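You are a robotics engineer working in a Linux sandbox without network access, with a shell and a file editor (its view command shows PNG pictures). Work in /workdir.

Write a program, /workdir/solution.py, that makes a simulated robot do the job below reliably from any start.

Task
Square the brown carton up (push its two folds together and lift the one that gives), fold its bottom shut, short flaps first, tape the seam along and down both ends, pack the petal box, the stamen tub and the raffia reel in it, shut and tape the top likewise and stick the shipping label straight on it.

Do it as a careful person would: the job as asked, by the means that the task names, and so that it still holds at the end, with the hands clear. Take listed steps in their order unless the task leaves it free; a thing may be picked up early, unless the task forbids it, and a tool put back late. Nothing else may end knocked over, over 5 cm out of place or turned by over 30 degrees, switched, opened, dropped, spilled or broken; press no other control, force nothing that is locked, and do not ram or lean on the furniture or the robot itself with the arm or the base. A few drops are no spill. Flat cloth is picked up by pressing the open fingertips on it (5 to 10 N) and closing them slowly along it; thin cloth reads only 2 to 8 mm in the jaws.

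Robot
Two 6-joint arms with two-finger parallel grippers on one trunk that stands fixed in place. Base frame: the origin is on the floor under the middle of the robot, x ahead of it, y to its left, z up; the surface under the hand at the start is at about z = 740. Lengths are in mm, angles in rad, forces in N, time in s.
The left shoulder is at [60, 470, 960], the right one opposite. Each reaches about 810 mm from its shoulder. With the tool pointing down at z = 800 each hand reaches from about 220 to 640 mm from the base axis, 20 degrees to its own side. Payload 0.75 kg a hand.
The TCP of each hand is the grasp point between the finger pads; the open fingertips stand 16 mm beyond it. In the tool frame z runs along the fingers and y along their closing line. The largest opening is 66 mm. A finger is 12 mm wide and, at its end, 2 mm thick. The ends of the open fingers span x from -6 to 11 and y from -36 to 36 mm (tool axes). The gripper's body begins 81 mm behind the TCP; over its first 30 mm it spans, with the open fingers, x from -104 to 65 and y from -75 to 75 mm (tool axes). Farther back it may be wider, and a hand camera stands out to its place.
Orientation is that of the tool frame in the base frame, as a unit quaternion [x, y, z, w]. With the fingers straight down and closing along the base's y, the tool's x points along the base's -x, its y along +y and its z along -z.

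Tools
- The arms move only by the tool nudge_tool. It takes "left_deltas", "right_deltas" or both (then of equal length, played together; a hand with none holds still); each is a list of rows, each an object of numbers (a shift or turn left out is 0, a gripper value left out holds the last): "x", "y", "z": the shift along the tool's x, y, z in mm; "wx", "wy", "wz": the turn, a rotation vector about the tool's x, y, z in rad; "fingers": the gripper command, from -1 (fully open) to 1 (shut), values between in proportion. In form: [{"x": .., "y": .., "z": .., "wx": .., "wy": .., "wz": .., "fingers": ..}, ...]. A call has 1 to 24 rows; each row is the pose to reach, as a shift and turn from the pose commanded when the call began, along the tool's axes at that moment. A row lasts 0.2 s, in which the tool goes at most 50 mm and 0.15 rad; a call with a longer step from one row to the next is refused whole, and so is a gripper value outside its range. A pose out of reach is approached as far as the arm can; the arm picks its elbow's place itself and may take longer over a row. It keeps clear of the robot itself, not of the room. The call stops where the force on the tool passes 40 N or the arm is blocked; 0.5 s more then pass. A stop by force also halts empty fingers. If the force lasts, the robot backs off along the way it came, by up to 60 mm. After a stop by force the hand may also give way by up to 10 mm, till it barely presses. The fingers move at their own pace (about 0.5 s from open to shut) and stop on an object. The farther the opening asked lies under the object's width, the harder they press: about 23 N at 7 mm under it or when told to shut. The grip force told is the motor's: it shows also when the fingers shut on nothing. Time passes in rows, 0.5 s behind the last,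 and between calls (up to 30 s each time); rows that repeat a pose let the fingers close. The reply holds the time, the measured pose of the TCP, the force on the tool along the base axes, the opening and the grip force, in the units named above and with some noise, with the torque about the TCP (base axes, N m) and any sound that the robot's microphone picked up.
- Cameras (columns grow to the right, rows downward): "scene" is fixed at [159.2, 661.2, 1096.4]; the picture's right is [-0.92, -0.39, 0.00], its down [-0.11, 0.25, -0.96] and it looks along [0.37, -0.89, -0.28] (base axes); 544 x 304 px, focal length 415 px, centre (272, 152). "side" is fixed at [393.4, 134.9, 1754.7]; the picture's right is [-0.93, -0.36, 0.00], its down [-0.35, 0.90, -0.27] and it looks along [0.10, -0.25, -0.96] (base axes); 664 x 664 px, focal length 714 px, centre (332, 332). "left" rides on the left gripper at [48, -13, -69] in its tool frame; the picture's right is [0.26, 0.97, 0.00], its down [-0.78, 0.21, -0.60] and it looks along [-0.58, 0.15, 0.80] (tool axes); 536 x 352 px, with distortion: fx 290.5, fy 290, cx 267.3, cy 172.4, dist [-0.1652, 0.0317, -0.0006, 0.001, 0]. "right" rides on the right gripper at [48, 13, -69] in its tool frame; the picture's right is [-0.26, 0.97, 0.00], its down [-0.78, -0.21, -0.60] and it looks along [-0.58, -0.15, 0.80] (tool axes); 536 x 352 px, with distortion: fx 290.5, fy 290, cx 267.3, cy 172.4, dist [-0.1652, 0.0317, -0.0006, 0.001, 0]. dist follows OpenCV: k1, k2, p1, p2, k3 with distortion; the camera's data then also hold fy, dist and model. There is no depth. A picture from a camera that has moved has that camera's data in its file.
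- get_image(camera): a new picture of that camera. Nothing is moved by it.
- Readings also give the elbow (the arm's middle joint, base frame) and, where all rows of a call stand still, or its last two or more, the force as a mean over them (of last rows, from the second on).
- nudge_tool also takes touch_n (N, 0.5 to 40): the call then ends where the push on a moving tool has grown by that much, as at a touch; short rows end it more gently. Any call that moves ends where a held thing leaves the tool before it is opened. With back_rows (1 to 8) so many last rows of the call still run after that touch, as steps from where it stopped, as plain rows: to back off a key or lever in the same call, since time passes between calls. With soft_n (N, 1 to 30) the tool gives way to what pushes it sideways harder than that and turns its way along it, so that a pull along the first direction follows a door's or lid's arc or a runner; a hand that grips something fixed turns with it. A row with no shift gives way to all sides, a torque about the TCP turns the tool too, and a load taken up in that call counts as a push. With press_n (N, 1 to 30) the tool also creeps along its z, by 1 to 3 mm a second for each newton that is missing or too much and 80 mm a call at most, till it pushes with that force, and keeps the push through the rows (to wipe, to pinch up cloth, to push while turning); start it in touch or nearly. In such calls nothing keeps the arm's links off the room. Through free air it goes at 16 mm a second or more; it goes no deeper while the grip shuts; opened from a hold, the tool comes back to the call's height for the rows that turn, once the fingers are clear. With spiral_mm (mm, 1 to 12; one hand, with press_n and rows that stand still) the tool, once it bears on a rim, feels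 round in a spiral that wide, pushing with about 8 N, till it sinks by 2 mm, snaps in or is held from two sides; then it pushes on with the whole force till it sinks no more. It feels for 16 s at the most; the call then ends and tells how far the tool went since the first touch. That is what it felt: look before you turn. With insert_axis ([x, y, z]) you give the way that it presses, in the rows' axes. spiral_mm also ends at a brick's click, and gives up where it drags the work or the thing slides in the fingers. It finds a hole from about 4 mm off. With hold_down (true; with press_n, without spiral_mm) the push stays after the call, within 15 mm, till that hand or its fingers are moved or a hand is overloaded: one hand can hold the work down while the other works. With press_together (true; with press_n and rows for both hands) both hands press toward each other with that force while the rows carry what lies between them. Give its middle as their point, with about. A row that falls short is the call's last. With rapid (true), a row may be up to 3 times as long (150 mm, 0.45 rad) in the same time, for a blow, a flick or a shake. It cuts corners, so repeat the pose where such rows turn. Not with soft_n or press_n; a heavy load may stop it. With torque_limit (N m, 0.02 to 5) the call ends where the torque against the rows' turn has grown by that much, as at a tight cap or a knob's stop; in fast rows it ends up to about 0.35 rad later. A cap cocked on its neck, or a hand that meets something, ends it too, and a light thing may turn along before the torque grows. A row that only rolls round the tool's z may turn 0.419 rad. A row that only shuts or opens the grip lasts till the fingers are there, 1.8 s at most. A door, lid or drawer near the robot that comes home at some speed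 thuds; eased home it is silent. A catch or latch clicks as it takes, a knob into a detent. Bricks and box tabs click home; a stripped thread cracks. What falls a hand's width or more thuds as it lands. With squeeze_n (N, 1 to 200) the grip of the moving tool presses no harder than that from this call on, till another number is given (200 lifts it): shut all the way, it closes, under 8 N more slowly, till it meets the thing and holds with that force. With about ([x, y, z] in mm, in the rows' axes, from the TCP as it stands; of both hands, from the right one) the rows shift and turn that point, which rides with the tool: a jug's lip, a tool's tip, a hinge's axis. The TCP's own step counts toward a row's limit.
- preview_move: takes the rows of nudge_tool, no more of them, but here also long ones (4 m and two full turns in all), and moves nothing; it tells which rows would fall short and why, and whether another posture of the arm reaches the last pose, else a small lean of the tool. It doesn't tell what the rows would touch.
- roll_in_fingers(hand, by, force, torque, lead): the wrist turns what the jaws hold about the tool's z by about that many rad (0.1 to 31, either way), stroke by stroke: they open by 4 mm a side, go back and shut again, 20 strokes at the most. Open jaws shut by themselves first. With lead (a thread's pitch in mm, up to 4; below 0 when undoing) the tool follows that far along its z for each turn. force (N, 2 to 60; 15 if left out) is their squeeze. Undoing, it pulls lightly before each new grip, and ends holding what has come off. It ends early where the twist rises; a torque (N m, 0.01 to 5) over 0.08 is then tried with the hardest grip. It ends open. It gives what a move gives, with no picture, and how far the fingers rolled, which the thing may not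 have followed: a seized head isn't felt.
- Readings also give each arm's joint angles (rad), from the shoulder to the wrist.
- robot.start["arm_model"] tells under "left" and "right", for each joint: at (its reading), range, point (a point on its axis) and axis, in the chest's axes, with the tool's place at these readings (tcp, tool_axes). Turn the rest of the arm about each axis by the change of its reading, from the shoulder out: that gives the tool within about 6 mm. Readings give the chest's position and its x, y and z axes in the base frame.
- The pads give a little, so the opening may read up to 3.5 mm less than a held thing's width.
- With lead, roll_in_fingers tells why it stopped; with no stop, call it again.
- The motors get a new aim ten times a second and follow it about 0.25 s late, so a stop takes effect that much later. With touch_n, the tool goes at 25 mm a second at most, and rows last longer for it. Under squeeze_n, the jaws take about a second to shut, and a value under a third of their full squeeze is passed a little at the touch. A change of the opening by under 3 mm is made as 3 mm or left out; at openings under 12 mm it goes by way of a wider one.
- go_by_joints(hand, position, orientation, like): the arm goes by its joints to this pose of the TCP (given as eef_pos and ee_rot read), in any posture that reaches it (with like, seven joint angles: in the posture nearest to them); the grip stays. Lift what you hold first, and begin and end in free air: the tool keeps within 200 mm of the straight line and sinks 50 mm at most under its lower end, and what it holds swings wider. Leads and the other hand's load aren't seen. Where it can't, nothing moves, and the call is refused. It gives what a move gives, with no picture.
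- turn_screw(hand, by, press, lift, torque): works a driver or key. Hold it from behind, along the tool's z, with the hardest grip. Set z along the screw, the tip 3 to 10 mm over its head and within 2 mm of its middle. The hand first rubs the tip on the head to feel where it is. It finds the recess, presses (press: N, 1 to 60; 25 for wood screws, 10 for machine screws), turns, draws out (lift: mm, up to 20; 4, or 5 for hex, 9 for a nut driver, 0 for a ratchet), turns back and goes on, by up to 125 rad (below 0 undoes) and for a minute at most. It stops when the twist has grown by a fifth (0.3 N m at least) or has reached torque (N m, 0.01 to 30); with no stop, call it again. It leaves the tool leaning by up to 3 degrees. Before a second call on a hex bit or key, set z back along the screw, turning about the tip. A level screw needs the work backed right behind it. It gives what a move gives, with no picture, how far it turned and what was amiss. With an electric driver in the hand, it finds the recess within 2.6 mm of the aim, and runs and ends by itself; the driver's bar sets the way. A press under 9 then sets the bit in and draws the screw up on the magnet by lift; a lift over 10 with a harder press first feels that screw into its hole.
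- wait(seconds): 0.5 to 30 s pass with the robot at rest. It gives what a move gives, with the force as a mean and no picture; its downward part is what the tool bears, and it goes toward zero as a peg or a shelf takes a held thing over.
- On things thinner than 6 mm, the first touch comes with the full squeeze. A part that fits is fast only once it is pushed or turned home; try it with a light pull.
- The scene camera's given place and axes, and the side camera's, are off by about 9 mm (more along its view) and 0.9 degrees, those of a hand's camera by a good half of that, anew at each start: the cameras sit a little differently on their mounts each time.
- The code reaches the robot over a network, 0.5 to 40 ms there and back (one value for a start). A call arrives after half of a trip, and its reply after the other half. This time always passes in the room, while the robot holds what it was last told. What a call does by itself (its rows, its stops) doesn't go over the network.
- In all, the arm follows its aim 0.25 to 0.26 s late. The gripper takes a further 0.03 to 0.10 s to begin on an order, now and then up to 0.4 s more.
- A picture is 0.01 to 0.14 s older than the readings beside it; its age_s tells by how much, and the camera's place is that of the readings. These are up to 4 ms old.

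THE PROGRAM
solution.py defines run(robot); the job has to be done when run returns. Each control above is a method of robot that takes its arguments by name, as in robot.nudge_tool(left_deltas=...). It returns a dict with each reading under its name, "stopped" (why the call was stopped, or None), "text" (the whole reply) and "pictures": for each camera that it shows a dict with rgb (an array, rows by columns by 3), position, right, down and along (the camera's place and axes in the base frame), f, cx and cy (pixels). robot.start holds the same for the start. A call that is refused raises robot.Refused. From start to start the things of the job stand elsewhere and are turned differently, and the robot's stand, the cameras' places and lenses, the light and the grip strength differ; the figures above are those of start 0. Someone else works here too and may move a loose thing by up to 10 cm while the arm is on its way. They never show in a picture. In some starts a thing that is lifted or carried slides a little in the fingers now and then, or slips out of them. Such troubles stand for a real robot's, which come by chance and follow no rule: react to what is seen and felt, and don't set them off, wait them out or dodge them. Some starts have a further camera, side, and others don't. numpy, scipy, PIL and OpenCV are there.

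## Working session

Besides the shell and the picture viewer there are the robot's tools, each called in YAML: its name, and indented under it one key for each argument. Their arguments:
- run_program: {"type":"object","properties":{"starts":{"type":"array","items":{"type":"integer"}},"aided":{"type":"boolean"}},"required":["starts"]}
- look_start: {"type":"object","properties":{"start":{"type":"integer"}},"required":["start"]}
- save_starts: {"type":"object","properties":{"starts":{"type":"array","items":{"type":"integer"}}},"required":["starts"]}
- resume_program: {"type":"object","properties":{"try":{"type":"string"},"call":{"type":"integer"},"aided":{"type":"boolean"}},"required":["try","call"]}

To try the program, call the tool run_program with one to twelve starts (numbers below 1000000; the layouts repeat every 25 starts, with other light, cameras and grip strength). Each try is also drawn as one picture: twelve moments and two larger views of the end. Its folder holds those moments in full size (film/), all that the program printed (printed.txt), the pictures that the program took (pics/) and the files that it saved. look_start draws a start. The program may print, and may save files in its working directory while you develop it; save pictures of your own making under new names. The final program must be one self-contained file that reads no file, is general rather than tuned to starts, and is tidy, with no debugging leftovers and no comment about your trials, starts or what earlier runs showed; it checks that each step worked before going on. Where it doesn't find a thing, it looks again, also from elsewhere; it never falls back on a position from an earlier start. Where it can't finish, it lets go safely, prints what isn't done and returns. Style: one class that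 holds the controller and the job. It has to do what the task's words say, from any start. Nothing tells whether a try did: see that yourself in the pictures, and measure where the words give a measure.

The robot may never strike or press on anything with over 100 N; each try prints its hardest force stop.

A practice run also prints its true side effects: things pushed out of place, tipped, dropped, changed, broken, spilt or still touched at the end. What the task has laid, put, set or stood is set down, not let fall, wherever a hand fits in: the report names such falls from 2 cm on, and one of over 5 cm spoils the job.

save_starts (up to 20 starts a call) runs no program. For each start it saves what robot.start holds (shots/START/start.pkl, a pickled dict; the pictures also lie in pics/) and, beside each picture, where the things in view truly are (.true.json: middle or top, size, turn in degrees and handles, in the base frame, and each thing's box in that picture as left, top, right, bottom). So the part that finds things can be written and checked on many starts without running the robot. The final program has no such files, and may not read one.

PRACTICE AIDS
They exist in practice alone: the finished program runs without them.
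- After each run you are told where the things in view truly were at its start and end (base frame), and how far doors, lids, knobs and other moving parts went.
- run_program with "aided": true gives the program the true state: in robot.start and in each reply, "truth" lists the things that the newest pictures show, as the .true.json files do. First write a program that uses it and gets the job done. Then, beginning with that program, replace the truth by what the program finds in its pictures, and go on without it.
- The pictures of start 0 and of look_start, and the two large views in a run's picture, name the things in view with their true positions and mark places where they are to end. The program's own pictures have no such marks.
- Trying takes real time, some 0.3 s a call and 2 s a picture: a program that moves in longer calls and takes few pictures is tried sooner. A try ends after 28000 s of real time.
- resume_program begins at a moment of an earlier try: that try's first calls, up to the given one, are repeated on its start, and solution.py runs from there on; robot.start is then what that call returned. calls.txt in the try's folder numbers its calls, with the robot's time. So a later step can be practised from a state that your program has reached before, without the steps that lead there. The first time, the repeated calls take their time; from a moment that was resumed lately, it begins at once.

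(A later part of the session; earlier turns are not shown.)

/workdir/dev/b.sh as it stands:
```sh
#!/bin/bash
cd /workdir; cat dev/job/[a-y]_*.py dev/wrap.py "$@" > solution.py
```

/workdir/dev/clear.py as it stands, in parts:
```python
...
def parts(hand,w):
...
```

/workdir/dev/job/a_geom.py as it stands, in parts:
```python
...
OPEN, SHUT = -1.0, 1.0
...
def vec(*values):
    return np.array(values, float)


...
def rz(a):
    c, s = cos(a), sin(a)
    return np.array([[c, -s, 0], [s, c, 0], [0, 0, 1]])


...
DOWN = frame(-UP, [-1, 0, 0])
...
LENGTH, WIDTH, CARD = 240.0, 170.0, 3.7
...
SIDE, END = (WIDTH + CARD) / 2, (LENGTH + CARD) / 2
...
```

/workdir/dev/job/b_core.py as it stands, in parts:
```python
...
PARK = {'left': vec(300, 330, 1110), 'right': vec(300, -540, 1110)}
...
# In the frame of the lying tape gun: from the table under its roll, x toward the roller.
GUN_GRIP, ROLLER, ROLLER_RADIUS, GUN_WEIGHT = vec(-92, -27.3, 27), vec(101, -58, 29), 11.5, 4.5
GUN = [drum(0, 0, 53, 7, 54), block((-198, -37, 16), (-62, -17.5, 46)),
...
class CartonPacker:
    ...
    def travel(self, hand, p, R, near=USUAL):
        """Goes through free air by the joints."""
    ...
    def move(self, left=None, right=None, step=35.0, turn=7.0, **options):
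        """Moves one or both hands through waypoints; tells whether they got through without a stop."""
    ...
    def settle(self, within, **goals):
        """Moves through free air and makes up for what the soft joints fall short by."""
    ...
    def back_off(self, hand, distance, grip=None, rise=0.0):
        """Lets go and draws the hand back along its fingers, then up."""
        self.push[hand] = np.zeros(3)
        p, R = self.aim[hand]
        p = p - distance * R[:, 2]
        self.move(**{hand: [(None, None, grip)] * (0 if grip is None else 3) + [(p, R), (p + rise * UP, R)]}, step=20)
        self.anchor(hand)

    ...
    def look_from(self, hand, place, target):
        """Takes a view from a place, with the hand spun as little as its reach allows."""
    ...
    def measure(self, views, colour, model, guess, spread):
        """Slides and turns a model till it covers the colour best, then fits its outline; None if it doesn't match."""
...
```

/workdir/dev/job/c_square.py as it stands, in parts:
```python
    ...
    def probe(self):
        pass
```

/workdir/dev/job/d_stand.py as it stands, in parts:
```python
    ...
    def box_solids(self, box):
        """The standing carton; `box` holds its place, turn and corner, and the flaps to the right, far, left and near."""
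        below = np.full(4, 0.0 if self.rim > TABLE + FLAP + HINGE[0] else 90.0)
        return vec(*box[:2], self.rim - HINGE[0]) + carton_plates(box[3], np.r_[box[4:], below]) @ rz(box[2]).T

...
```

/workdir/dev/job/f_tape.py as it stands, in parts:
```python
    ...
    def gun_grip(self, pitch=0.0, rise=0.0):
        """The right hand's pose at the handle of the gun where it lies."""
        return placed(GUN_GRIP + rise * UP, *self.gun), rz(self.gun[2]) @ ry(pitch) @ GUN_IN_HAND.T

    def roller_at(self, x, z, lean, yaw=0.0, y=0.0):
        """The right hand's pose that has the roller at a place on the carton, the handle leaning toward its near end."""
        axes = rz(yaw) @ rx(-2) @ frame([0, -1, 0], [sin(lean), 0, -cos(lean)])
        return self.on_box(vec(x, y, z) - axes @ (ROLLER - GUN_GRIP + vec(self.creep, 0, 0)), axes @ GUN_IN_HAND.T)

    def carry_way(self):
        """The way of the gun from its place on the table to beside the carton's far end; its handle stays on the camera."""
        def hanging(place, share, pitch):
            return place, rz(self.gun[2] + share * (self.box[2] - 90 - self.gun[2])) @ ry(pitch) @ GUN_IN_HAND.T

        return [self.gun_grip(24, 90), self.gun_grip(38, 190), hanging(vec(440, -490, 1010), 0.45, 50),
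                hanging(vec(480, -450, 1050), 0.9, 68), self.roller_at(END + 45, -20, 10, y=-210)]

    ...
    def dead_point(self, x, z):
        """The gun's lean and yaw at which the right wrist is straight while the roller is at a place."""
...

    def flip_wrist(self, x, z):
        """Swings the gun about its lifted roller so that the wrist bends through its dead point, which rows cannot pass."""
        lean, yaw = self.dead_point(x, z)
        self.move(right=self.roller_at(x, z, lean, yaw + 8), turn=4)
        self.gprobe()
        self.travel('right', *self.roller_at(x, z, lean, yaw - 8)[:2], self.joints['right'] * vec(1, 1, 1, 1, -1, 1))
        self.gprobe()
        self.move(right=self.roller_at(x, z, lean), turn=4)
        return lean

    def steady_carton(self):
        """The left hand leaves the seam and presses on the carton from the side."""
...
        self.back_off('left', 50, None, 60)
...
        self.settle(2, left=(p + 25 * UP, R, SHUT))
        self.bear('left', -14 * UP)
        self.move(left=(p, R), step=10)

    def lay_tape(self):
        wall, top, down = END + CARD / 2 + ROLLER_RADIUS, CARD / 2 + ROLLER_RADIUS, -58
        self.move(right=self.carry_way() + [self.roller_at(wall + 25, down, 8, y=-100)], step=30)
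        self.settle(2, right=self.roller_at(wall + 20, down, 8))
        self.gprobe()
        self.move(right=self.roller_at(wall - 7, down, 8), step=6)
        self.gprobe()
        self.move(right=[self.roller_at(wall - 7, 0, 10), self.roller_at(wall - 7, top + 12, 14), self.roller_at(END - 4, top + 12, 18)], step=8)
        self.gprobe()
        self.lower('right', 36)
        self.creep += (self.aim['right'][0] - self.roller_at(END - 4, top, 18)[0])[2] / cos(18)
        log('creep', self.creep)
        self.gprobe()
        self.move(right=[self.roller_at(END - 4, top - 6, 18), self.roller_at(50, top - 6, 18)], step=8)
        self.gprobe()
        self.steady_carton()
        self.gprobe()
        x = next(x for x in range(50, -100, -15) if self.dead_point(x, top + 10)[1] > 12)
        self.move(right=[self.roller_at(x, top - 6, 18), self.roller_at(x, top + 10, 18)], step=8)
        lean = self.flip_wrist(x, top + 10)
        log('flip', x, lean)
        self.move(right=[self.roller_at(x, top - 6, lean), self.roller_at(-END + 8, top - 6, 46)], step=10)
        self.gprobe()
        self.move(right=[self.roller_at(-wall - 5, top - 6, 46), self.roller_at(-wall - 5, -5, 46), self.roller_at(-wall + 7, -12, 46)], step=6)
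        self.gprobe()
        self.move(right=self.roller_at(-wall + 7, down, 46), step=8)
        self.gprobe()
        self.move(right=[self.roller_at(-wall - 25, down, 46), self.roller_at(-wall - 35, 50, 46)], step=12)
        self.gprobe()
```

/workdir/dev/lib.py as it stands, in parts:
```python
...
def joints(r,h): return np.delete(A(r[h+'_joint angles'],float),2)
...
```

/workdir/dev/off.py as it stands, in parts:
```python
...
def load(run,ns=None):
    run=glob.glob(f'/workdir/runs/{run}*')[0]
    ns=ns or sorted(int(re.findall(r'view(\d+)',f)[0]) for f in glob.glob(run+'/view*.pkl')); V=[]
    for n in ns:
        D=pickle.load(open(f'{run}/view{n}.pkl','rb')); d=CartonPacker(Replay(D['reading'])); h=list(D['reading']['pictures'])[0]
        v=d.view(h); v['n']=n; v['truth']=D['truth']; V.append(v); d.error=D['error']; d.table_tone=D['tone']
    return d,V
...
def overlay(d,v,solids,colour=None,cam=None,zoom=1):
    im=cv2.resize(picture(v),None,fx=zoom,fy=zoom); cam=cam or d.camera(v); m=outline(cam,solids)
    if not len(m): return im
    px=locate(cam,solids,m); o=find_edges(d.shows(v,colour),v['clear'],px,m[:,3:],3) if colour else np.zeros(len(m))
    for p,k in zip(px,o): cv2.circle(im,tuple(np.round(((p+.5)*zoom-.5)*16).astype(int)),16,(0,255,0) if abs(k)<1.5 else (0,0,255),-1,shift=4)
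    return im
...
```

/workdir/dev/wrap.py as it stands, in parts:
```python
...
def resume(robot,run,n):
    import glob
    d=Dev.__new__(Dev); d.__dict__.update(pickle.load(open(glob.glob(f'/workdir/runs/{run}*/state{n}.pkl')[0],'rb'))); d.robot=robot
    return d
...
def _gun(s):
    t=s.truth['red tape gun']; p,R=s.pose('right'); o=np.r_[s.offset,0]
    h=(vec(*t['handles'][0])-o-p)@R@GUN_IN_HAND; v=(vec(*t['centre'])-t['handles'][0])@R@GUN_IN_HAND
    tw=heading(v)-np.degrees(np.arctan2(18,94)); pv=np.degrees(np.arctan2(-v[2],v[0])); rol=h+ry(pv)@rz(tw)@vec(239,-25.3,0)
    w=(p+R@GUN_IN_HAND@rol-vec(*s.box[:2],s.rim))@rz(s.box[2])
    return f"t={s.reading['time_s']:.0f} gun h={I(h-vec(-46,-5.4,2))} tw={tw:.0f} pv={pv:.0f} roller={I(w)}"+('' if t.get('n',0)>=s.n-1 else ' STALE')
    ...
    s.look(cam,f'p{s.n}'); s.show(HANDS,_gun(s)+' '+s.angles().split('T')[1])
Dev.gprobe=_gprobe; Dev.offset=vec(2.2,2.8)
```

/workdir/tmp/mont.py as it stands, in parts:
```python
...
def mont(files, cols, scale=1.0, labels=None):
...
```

View /workdir/tmp/a.png

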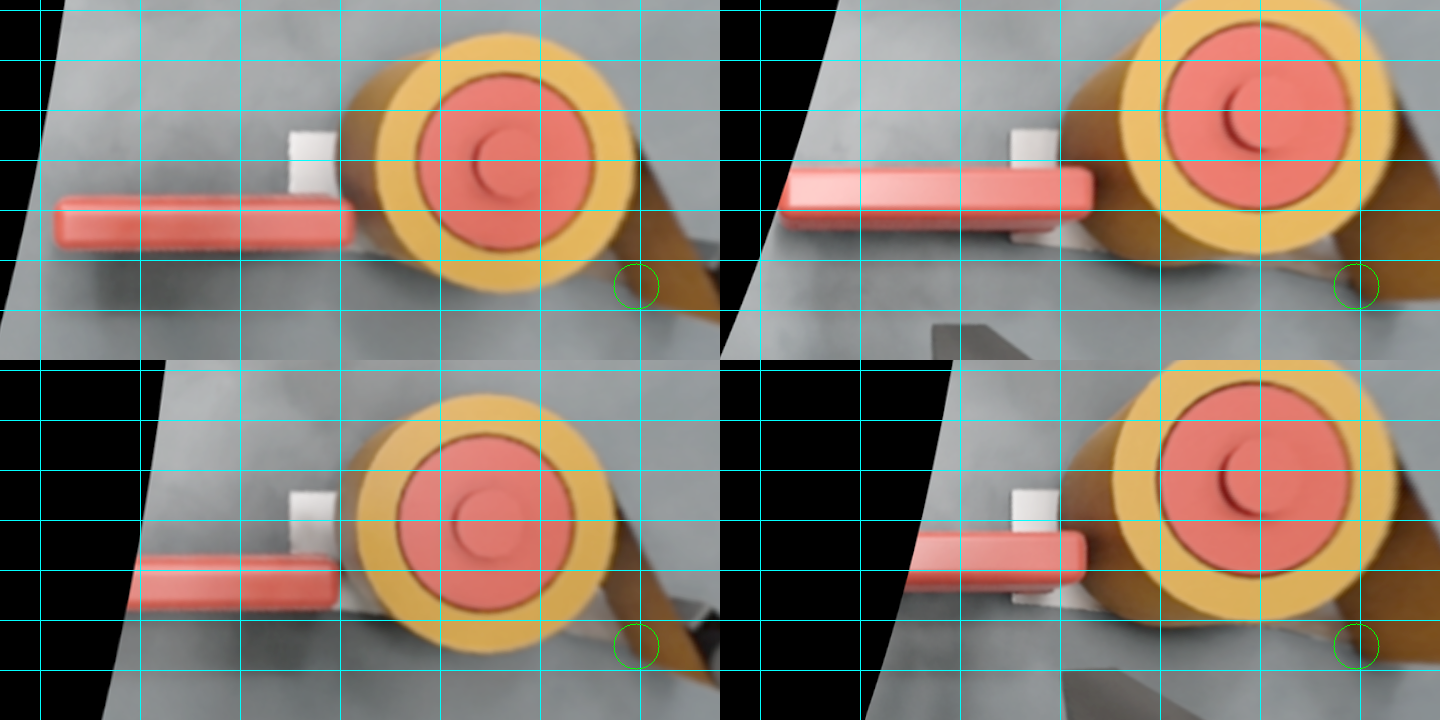

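```bash
cd /workdir; cat > tmp/t7.py <<'E'
exec(open('/workdir/dev/off.py').read())
d,V=load('073_start9'); V=V[:2]; d.rim=927.4
T=vec(420.4,-153.8,-17,87.8,90,90,90,90)
x=d.measure(V,'card',d.box_solids,T,(25,25,8,3,2,2,2,2))
cv2.imwrite('tmp/a.png',mont([overlay(d,v,d.box_solids(b),'card',zoom=1.3) for b in (T,x) for v in V],2,1))
E
python3 tmp/t7.py
```

```text
  seen card [ 420.8 -146.4  -17.9   89.6   89.8   90.    89.8   90. ] [0.3 0.4 0.3 0.4 1.9 2.  1.9 2. ] 158 83
```

View /workdir/tmp/a.png

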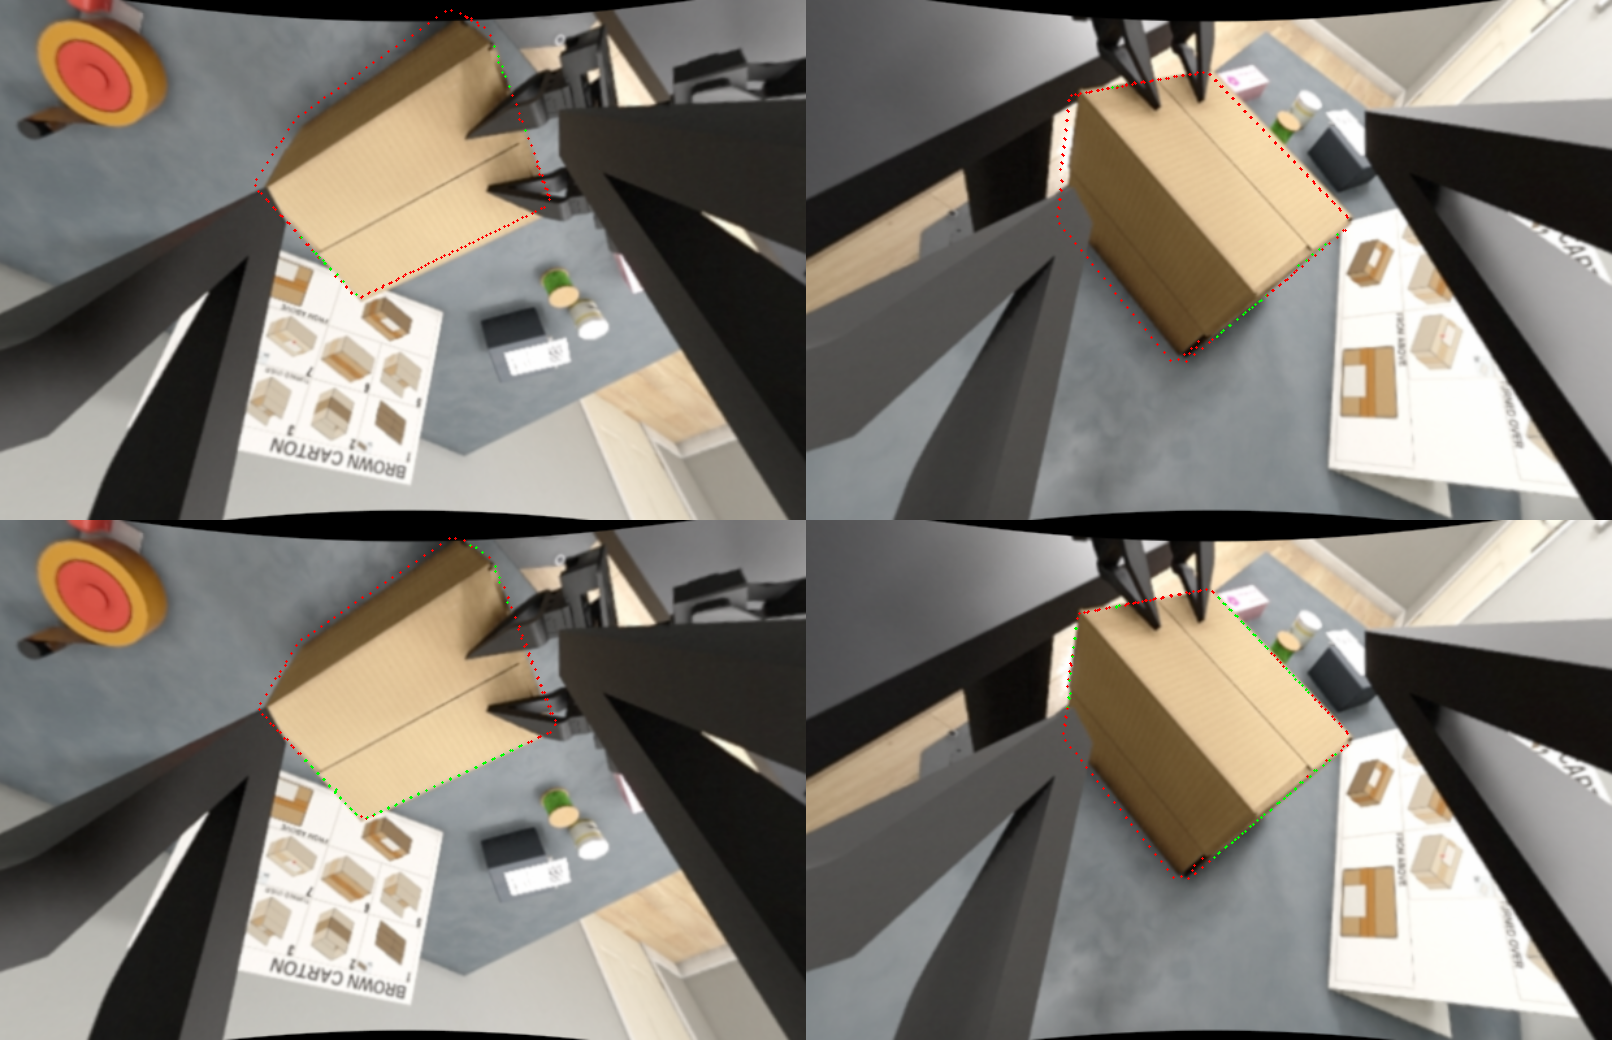

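```bash
cd /workdir; sed -i 's/Dev.offset=vec(2.2,2.8)/Dev.offset=vec(-2.2,-2.8)/; s/@vec(239,-25.3,0)/@vec(236,-31,0)/' dev/wrap.py; sed -i 's/vec(101, -58, 29)/vec(98, -61, 29)/' dev/job/b_core.py
python3 - <<'E'
s=open('dev/job/f_tape.py').read()
a=s.index("    def flip_wrist"); b=s.index("    def steady_carton")
s=s[:a]+'''    def flip_wrist(self, x, z):
        """Swings the gun about its lifted roller so that the wrist bends through its dead point, which rows cannot pass."""
        lean, yaw = self.dead_point(x, z)
        side = 8 * np.sign(self.joints['right'][4])
        self.move(right=self.roller_at(x, z, lean, yaw + side), turn=4)
        self.travel('right', *self.roller_at(x, z, lean, yaw - side)[:2], self.joints['right'] * vec(1, 1, 1, 1, -1, 1))
        return lean

'''+s[b:]
a=s.index("    def lay_tape")
s=s[:a]+'''    def lay_tape(self):
        """Rolls the gun up the far wall, along the seam and down the near wall, and pulls it away till the tape parts."""
        wall, top, down = END + CARD / 2 + ROLLER_RADIUS, CARD / 2 + ROLLER_RADIUS, -60
        at, firm_wall, firm_top = self.roller_at, wall - 18, top - 13
        self.move(right=self.carry_way() + [at(wall + 25, down, 10, y=-100)], step=30)
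        self.settle(2, right=at(wall + 15, down, 10))
        self.move(right=at(firm_wall, down + 5, 10), step=6)
        self.gprobe()
        self.move(right=[at(firm_wall, 0, 11), at(wall - 10, top + 16, 14), at(END - 2, top + 16, 18)], step=8)
        self.gprobe()
        self.move(right=[at(END - 2, firm_top, 18), at(45, firm_top, 18)], step=8)
        self.gprobe()
        self.steady_carton()
        self.gprobe()
        x = next(x for x in range(45, -100, -15) if self.dead_point(x, top + 12)[1] > 12)
        self.move(right=[at(x, firm_top, 18), at(x, top + 12, 18)], step=8)
        lean = self.flip_wrist(x, top + 12)
        self.move(right=[at(x + 12, top + 12, lean), at(x + 12, firm_top, lean), at(-END + 5, firm_top, 46)], step=9, turn=4)
        self.gprobe()
        self.move(right=[at(-wall - 6, firm_top, 46), at(-wall - 6, -6, 46), at(-firm_wall, -12, 46)], step=6)
        self.gprobe()
        self.move(right=at(-firm_wall, down, 46), step=8)
        self.gprobe()
        self.move(right=[at(-wall - 30, down, 46), at(-wall - 45, 50, 46)], step=14)
        self.gprobe()
        self.move(right=at(x, 50, lean, -10), step=25)
        self.flip_wrist(x, 50)

    def return_gun(self):
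        way = self.carry_way()
        self.move(right=[self.roller_at(40, 50, 35, 30, -230)] + way[2::-1], step=30)
        self.gprobe('scene')
        self.push['right'] = np.zeros(3)
        self.move(right=self.gun_grip(22, 2), step=12)
        self.gprobe('scene')
        self.back_off('right', 0, OPEN, 120)
'''
open('dev/job/f_tape.py','w').write(s)
E
cat > dev/f4.py <<'E'
def main(robot):
    d=resume(robot,'073_start9',311)
    d.lay_tape(); d.return_gun(); d.back_off('left',40,OPEN,100); d.probe()
    for hand,pl in (('right',(230,-60,230)),('left',(-260,100,170))):
        c=vec(*d.box[:2],d.rim); d.look_from(hand,c+rz(d.box[2])@pl,c)
        d.travel(hand,PARK[hand],DOWN)
E
dev/b.sh dev/f4.py; python3 dev/mock.py 073_start9 311 | tail -9
```

```text
TRACE RuntimeError("a place is out of the right arm's reach") 
   main: c=vec(*d.box[:2],d.rim); d.look_from(hand,c+rz(d.box[2])@pl,c) 
   look_from: self.travel(hand, *pose)
```

```bash
cd /workdir; ls; wc -l dev/job/*.py dev/wrap.py; cat dev/f4.py; cat dev/job/f_tape.py
```

```text
dev
pics
runs
shots
solution.py
start0
tmp
  273 dev/job/a_geom.py
  381 dev/job/b_core.py
   65 dev/job/c_square.py
   93 dev/job/d_stand.py
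  170 dev/job/e_close.py
   96 dev/job/f_tape.py
   67 dev/wrap.py
 1145 total
def main(robot):
    d=resume(robot,'073_start9',311)
    d.lay_tape(); d.return_gun(); d.back_off('left',40,OPEN,100); d.probe()
    for hand,pl in (('right',(230,-60,230)),('left',(-260,100,170))):
        c=vec(*d.box[:2],d.rim); d.look_from(hand,c+rz(d.box[2])@pl,c)
        d.travel(hand,PARK[hand],DOWN)

    # ------------------------------------------------------------ taping

    def find_gun(self):
        target = placed([-90, 0, 30], *self.gun)
        views = [self.look_from('right', target + place, target) for place in (vec(-90, 0, 300), vec(-90, -90, 230))]
        self.gun = self.measure(views, 'gun', lambda at: placed(GUN, *at), self.gun, (30, 30, 10))

    def gun_grip(self, pitch=0.0, rise=0.0):
        """The right hand's pose at the handle of the gun where it lies."""
        return placed(GUN_GRIP + rise * UP, *self.gun), rz(self.gun[2]) @ ry(pitch) @ GUN_IN_HAND.T

    def roller_at(self, x, z, lean, yaw=0.0, y=0.0):
        """The right hand's pose that has the roller at a place on the carton, the handle leaning toward its near end."""
        axes = rz(yaw) @ rx(-2) @ frame([0, -1, 0], [sin(lean), 0, -cos(lean)])
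        return self.on_box(vec(x, y, z) - axes @ (ROLLER - GUN_GRIP + vec(self.creep, 0, 0)), axes @ GUN_IN_HAND.T)

    def carry_way(self):
        """The way of the gun from its place on the table to beside the carton's far end; its handle stays on the camera."""
        def hanging(place, share, pitch):
            return place, rz(self.gun[2] + share * (self.box[2] - 90 - self.gun[2])) @ ry(pitch) @ GUN_IN_HAND.T

        return [self.gun_grip(24, 90), self.gun_grip(38, 190), hanging(vec(440, -490, 1010), 0.45, 50),
                hanging(vec(480, -450, 1050), 0.9, 68), self.roller_at(END + 45, -20, 10, y=-210)]

    def take_gun(self):
        p, R = self.gun_grip(22)
        self.travel('right', p + 110 * UP, R)
        self.settle(2, right=(p + 45 * UP, R, OPEN))
        self.move(right=(p, R), step=15)
        self.set_grip('right', SHUT)
        self.creep = 8.0
        self.push['right'] = GUN_WEIGHT * UP

    def dead_point(self, x, z):
        """The gun's lean and yaw at which the right wrist is straight while the roller is at a place."""
        def bend(angles):
            p, R, _ = self.roller_at(x, z, *angles)
            q = inverse('right', p - self.error['right'][6:9], R, USUAL)
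            return np.cross(chain('right', q)[3][3], R[:, 2])

        return least_squares(bend, (45.0, 10.0), bounds=((15, -60), (75, 60)), diff_step=1e-3).x

    def flip_wrist(self, x, z):
        """Swings the gun about its lifted roller so that the wrist bends through its dead point, which rows cannot pass."""
        lean, yaw = self.dead_point(x, z)
        side = 8 * np.sign(self.joints['right'][4])
        self.move(right=self.roller_at(x, z, lean, yaw + side), turn=4)
        self.travel('right', *self.roller_at(x, z, lean, yaw - side)[:2], self.joints['right'] * vec(1, 1, 1, 1, -1, 1))
        return lean

    def steady_carton(self):
        """The left hand leaves the seam and presses on the carton from the side."""
        p, R, _ = self.on_box(*by_tip(vec(-10, 56, 6), tool(-70, 48)))
        self.back_off('left', 50, None, 60)
        self.travel('left', p + rz(self.box[2]) @ vec(0, 30, 55), R)
        self.settle(2, left=(p + 25 * UP, R, SHUT))
        self.bear('left', -14 * UP)
        self.move(left=(p, R), step=10)

    def lay_tape(self):
        """Rolls the gun up the far wall, along the seam and down the near wall, and pulls it away till the tape parts."""
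        wall, top, down = END + CARD / 2 + ROLLER_RADIUS, CARD / 2 + ROLLER_RADIUS, -60
        at, firm_wall, firm_top = self.roller_at, wall - 18, top - 13
        self.move(right=self.carry_way() + [at(wall + 25, down, 10, y=-100)], step=30)
        self.settle(2, right=at(wall + 15, down, 10))
        self.move(right=at(firm_wall, down + 5, 10), step=6)
        self.gprobe()
        self.move(right=[at(firm_wall, 0, 11), at(wall - 10, top + 16, 14), at(END - 2, top + 16, 18)], step=8)
        self.gprobe()
        self.move(right=[at(END - 2, firm_top, 18), at(45, firm_top, 18)], step=8)
        self.gprobe()
        self.steady_carton()
        self.gprobe()
        x = next(x for x in range(45, -100, -15) if self.dead_point(x, top + 12)[1] > 12)
        self.move(right=[at(x, firm_top, 18), at(x, top + 12, 18)], step=8)
        lean = self.flip_wrist(x, top + 12)
        self.move(right=[at(x + 12, top + 12, lean), at(x + 12, firm_top, lean), at(-END + 5, firm_top, 46)], step=9, turn=4)
        self.gprobe()
        self.move(right=[at(-wall - 6, firm_top, 46), at(-wall - 6, -6, 46), at(-firm_wall, -12, 46)], step=6)
        self.gprobe()
        self.move(right=at(-firm_wall, down, 46), step=8)
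        self.gprobe()
        self.move(right=[at(-wall - 30, down, 46), at(-wall - 45, 50, 46)], step=14)
        self.gprobe()
        self.move(right=at(x, 50, lean, -10), step=25)
        self.flip_wrist(x, 50)

    def return_gun(self):
        way = self.carry_way()
        self.move(right=[self.roller_at(40, 50, 35, 30, -230)] + way[2::-1], step=30)
        self.gprobe('scene')
        self.push['right'] = np.zeros(3)
        self.move(right=self.gun_grip(22, 2), step=12)
        self.gprobe('scene')
        self.back_off('right', 0, OPEN, 120)
```

```bash
cd /workdir; cat dev/job/a_geom.py
```

```text
"""Squares a flat carton, shuts and tapes its bottom, packs it, shuts and tapes its top and labels it."""
import itertools

import cv2
import numpy as np
from scipy.optimize import least_squares
from scipy.spatial.transform import Rotation

HANDS, OTHER = ('left', 'right'), {'left': 'right', 'right': 'left'}
OPEN, SHUT = -1.0, 1.0
TABLE = 740.0


# ---------------------------------------------------------------- geometry (mm, degrees)

def vec(*values):
    return np.array(values, float)


def unit(v):
    return np.asarray(v, float) / np.linalg.norm(v)


def sin(degrees):
    return np.sin(np.radians(degrees))


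def cos(degrees):
    return np.cos(np.radians(degrees))


def wrap(degrees, period=360.0):
    return (degrees + period / 2) % period - period / 2


def heading(v):
    return np.degrees(np.arctan2(v[1], v[0]))


def rx(a):
    c, s = cos(a), sin(a)
    return np.array([[1, 0, 0], [0, c, -s], [0, s, c]])


def ry(a):
    c, s = cos(a), sin(a)
    return np.array([[c, 0, s], [0, 1, 0], [-s, 0, c]])


def rz(a):
    c, s = cos(a), sin(a)
    return np.array([[c, -s, 0], [s, c, 0], [0, 0, 1]])


def rotvec(R):
    return Rotation.from_matrix(R).as_rotvec()


def rotmat(w):
    return Rotation.from_rotvec(w).as_matrix()


def frame(z, x):
    """The frame with this z axis whose x axis is nearest to x."""
    z = unit(z)
    x = unit(np.asarray(x, float) - z * np.dot(x, z))
    return np.column_stack([x, np.cross(z, x), z])


UP = vec(0, 0, 1)
DOWN = frame(-UP, [-1, 0, 0])


def by_tip(place, R, side=0.0):
    """The pose that has the fingers' end, `side` mm along their closing line, at a place."""
    return place - R @ vec(0, side, 16), R


def tool(azimuth, tilt, roll=0.0):
    """Fingers leaning from straight down toward an azimuth, camera underneath, then rolled."""
    return rz(azimuth) @ ry(-tilt) @ DOWN @ rz(roll)


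def jaws(opening):
    """The gripper command for an opening."""
    return 1 - opening / 33


# ---------------------------------------------------------------- the arms (joint angles in rad)

SHOULDER = {'left': vec(60, 470, 960), 'right': vec(60, -470, 960)}
MIRROR = {'left': -1.0, 'right': 1.0}
UPPER_ARM, FOREARM, HAND_LENGTH = vec(59.55, 0, 300), 300.0, 199.7
LOWEST = vec(-3.054, -1.815, 0.035, -3.054, -1.8326, -3.054)
HIGHEST = vec(3.054, 1.2217, 3.1067, 3.054, 2.199, 3.054)
FRICTION_BAND = vec(4, 16, 8, 2, 3, 1.5) * 1e-3
STIFFNESS = vec(165, 320, 350, 90, 170, 15) * 1e3
SAG_PER_TORQUE = vec(0, 3.6, 1.9, 15, 13, 0) * 1e-6
FLANGE = ry(90)
CAMERA_PLACE = {'left': vec(48, -13, -69), 'right': vec(48, 13, -69)}
CAMERA_AXES = {'left': frame([-0.5767, 0.1545, 0.8022], [0.2588, 0.9659, 0]),
               'right': frame([-0.5767, -0.1545, 0.8022], [-0.2588, 0.9659, 0])}


def chain(hand, q):
    """The TCP, the tool's axes, and a point and the direction of each joint's axis."""
    m, a = MIRROR[hand], np.degrees(q)
    waist = rz(m * a[0])
    upper = waist @ ry(a[1])
    fore = upper @ ry(a[2] - 90)
    rolled = fore @ rx(m * a[3])
    R = rolled @ ry(a[4]) @ rx(m * a[5]) @ FLANGE
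    shoulder = SHOULDER[hand]
    elbow = shoulder + upper @ UPPER_ARM
    wrist = elbow + FOREARM * fore[:, 0]
    points = np.array([shoulder, shoulder, elbow, wrist, wrist, wrist])
    axes = np.array([m * UP, waist[:, 1], waist[:, 1], m * fore[:, 0], rolled[:, 1], m * R[:, 2]])
    return wrist + HAND_LENGTH * R[:, 2], R, points, axes


def forward(hand, q):
    return chain(hand, q)[:2]


def inverse(hand, p, R, near):
    """The joint angles for a pose in the wrist posture nearest to `near`; None if the arm is too short."""
    m, d = MIRROR[hand], p - HAND_LENGTH * R[:, 2] - SHOULDER[hand]
    reach, upper = np.linalg.norm(d), np.linalg.norm(UPPER_ARM)
    if not 50 < reach < upper + FOREARM:
        return None
    waist, rise = np.arctan2(d[1], d[0]), np.arctan2(d[2], np.hypot(d[0], d[1]))
    at_shoulder = np.arccos((upper ** 2 + reach ** 2 - FOREARM ** 2) / (2 * upper * reach))
    at_wrist = np.arccos((FOREARM ** 2 + reach ** 2 - upper ** 2) / (2 * FOREARM * reach))
    shoulder = np.pi / 2 - rise - at_shoulder - np.arctan2(UPPER_ARM[0], UPPER_ARM[2])
    pitch = at_wrist - rise
    M = (rz(np.degrees(waist)) @ ry(np.degrees(pitch))).T @ R @ FLANGE.T
    postures = [vec(m * waist, shoulder, pitch + np.pi / 2 - shoulder, m * np.arctan2(s * M[1, 0], -s * M[2, 0]),
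                    s * np.arccos(np.clip(M[0, 0], -1, 1)), m * np.arctan2(s * M[0, 1], s * M[0, 2])) for s in (1, -1)]
    return min(postures, key=lambda q: np.abs(q - near).sum())


def droop(hand, q, push):
    """How far the soft joints rest from their command under the arm's weight while the TCP exerts `push`."""
    p, R, points, axes = chain(hand, q)
    shoulder, elbow, wrist = points[1:4]
    weights = [(7.8, (shoulder + elbow) / 2, 2), (7.4, (elbow + wrist) / 2, 3), (7.8, wrist + 90 * R[:, 2], 6)]
    own = sum((np.cross(at - points, -weight * UP) * axes).sum(1) * (np.arange(6) < joints)
              for weight, at, joints in weights)
    return own * SAG_PER_TORQUE - (np.cross(p - points, push) * axes).sum(1) / STIFFNESS


# ---------------------------------------------------------------- the things, as lists of convex solids

LENGTH, WIDTH, CARD = 240.0, 170.0, 3.7
FLAP, SLOT = 86.0, 3.3
HINGE = (50.7, 47.0)
SIDE, END = (WIDTH + CARD) / 2, (LENGTH + CARD) / 2
CUBE = np.array([[x, y, z] for x in (-.5, .5) for y in (-.5, .5) for z in (-.5, .5)])


def carton_plates(corner, flaps):
    """The carton's plates about its middle: long walls along x, the tube along z, `corner` degrees between the walls.

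    `flaps` holds how far the flaps are folded in, at the +z end and then the -z end, for the sides -y, +x, +y, -x.
    """
    long, short = vec(LENGTH, 0, 0), WIDTH * vec(cos(corner), sin(corner), 0)
    plates = []
    for side, (edge, middle) in enumerate([(long, -short / 2), (short, long / 2), (-long, short / 2), (-short, -long / 2)]):
        along = unit(edge)
        out, hinge = vec(along[1], -along[0], 0), HINGE[side % 2]
        middle = middle + out * CARD / 2
        plates.append(middle + CUBE @ np.array([edge, CARD * out, 2 * hinge * UP]))
        for end, angle in ((1, flaps[side]), (-1, flaps[4 + side])):
            way, normal = end * cos(angle) * UP - sin(angle) * out, end * sin(angle) * UP + cos(angle) * out
            plates.append(middle + end * hinge * UP + FLAP / 2 * way
                          + CUBE @ np.array([edge - 2 * SLOT * along, CARD * normal, FLAP * way]))
    return np.array(plates)


def lying_pose(x, y, yaw, corner):
    """The middle and axes of the tube lying on a long wall, given that wall's middle; +z is the carton's bottom."""
    axes = rz(yaw) @ np.array([[0, 0, -1], [-1, 0, 0], [0, 1, 0]])
    return vec(x, y, TABLE + CARD) + axes @ vec(cos(corner), sin(corner), 0) * WIDTH / 2, axes


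def lying_solids(lying):
    middle, axes = lying_pose(*lying)
    return middle + carton_plates(lying[3], np.zeros(8)) @ axes.T


def drum(x, y, radius, low, high):
    return np.array([[x + radius * cos(a), y + radius * sin(a), z] for a in range(0, 360, 15) for z in (low, high)])


def block(low, high):
    """A box with as many vertices as a drum."""
    return np.tile(np.add(low, high) / 2 + CUBE * np.subtract(high, low), (6, 1))


def placed(solids, x, y, yaw):
    return vec(x, y, TABLE) + np.asarray(solids) @ rz(yaw).T


# ---------------------------------------------------------------- pictures

FOCAL, CANVAS, BLOOM = 290.0, (620, 400), 0.6
CENTRE = vec(*CANVAS) / 2
FINGERS = ([(0, 108), (222, 102), (228, 140), (100, 400), (0, 400)], [(388, 158), (425, 152), (620, 255), (620, 400), (420, 400)])


def project(camera, points):
    place, axes = camera
    local = (points - place) @ axes
    return CENTRE + FOCAL * local[..., :2] / np.maximum(local[..., 2:], 15.0)


def unproject(camera, pixels, height):
    """Where the rays through these pixels meet a level plane."""
    place, axes = camera
    pixels = np.asarray(pixels, float)
    rays = np.concatenate([(pixels - CENTRE) / FOCAL, np.ones_like(pixels[..., :1])], -1) @ axes.T
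    return place + rays * (height - place[2]) / np.minimum(rays[..., 2:], -1e-3)


def sample(image, pixels):
    grid = pixels.astype(np.float32).reshape(len(pixels), -1, 2)
    return cv2.remap(image, grid[..., 0], grid[..., 1], cv2.INTER_LINEAR).reshape(pixels.shape[:-1])


def silhouette(camera, solids, shrink=4):
    cover = np.zeros((CANVAS[1] // shrink, CANVAS[0] // shrink), np.uint8)
    for pixels in np.round(project(camera, solids) * 16 / shrink).astype(np.int32):
        cv2.fillConvexPoly(cover, cv2.convexHull(pixels), 1, shift=4)
    return cover > 0


def outline(camera, solids, spacing=7.0):
    """Points on the solids' joint outline: two vertex numbers, the share between them, and the outward normal."""
    corners = project(camera, solids).astype(np.float32)
    cover, marks = np.zeros(CANVAS[::-1], np.uint8), []
    for k, pixels in enumerate(corners):
        hull = cv2.convexHull(pixels, returnPoints=False)[:, 0]
        cv2.fillConvexPoly(cover, np.round(pixels[hull] * 16).astype(np.int32), 1, shift=4)
        for i, j in zip(hull, np.roll(hull, -1)):
            step = pixels[j] - pixels[i]
            count = min(int(np.hypot(*step) / spacing + 0.6), 80)
            if count:
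                normal = vec(step[1], -step[0]) / np.hypot(*step)
                marks += [(k * len(pixels) + i, k * len(pixels) + j, (n + 0.5) / count, *normal) for n in range(count)]
    marks = np.array(marks).reshape(-1, 5)
    if not len(marks):
        return marks
    beyond = locate(camera, solids, marks) + 2.0 * marks[:, 3:]
    return marks[sample(cover.astype(np.float32), beyond[:, None])[:, 0] < 0.5]


def locate(camera, solids, marks):
    vertices, share = solids.reshape(-1, 3), marks[:, 2:3]
    return project(camera, (1 - share) * vertices[marks[:, 0].astype(int)] + share * vertices[marks[:, 1].astype(int)])


def find_edges(inside, clear, pixels, normals, reach):
    """How far along each normal the nearest step out of `inside` lies; nan where there is none in clear view."""
    steps = np.arange(-reach - 4, reach + 5)
    line = pixels[:, None] + steps[:, None] * normals[:, None]
    level, usable = sample(inside, line), sample(clear, line) > 0.99
    n = 2 * reach + 1
    before, after = level[:, 4:n + 4], level[:, 5:n + 5]
    found = ((before >= 0.5) & (after < 0.5) & (level[:, 2:n + 2] > 0.6) & (level[:, 7:n + 7] < 0.4)
             & usable[:, 2:n + 2] & usable[:, 5:n + 5] & usable[:, 8:n + 8])
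    offsets = np.where(found, steps[4:n + 4] + (before - 0.5) / np.maximum(before - after, 1e-3) - BLOOM, np.inf)
    nearest = offsets[np.arange(len(pixels)), np.abs(offsets).argmin(1)]
    return np.where(np.isfinite(nearest), nearest, np.nan)
```

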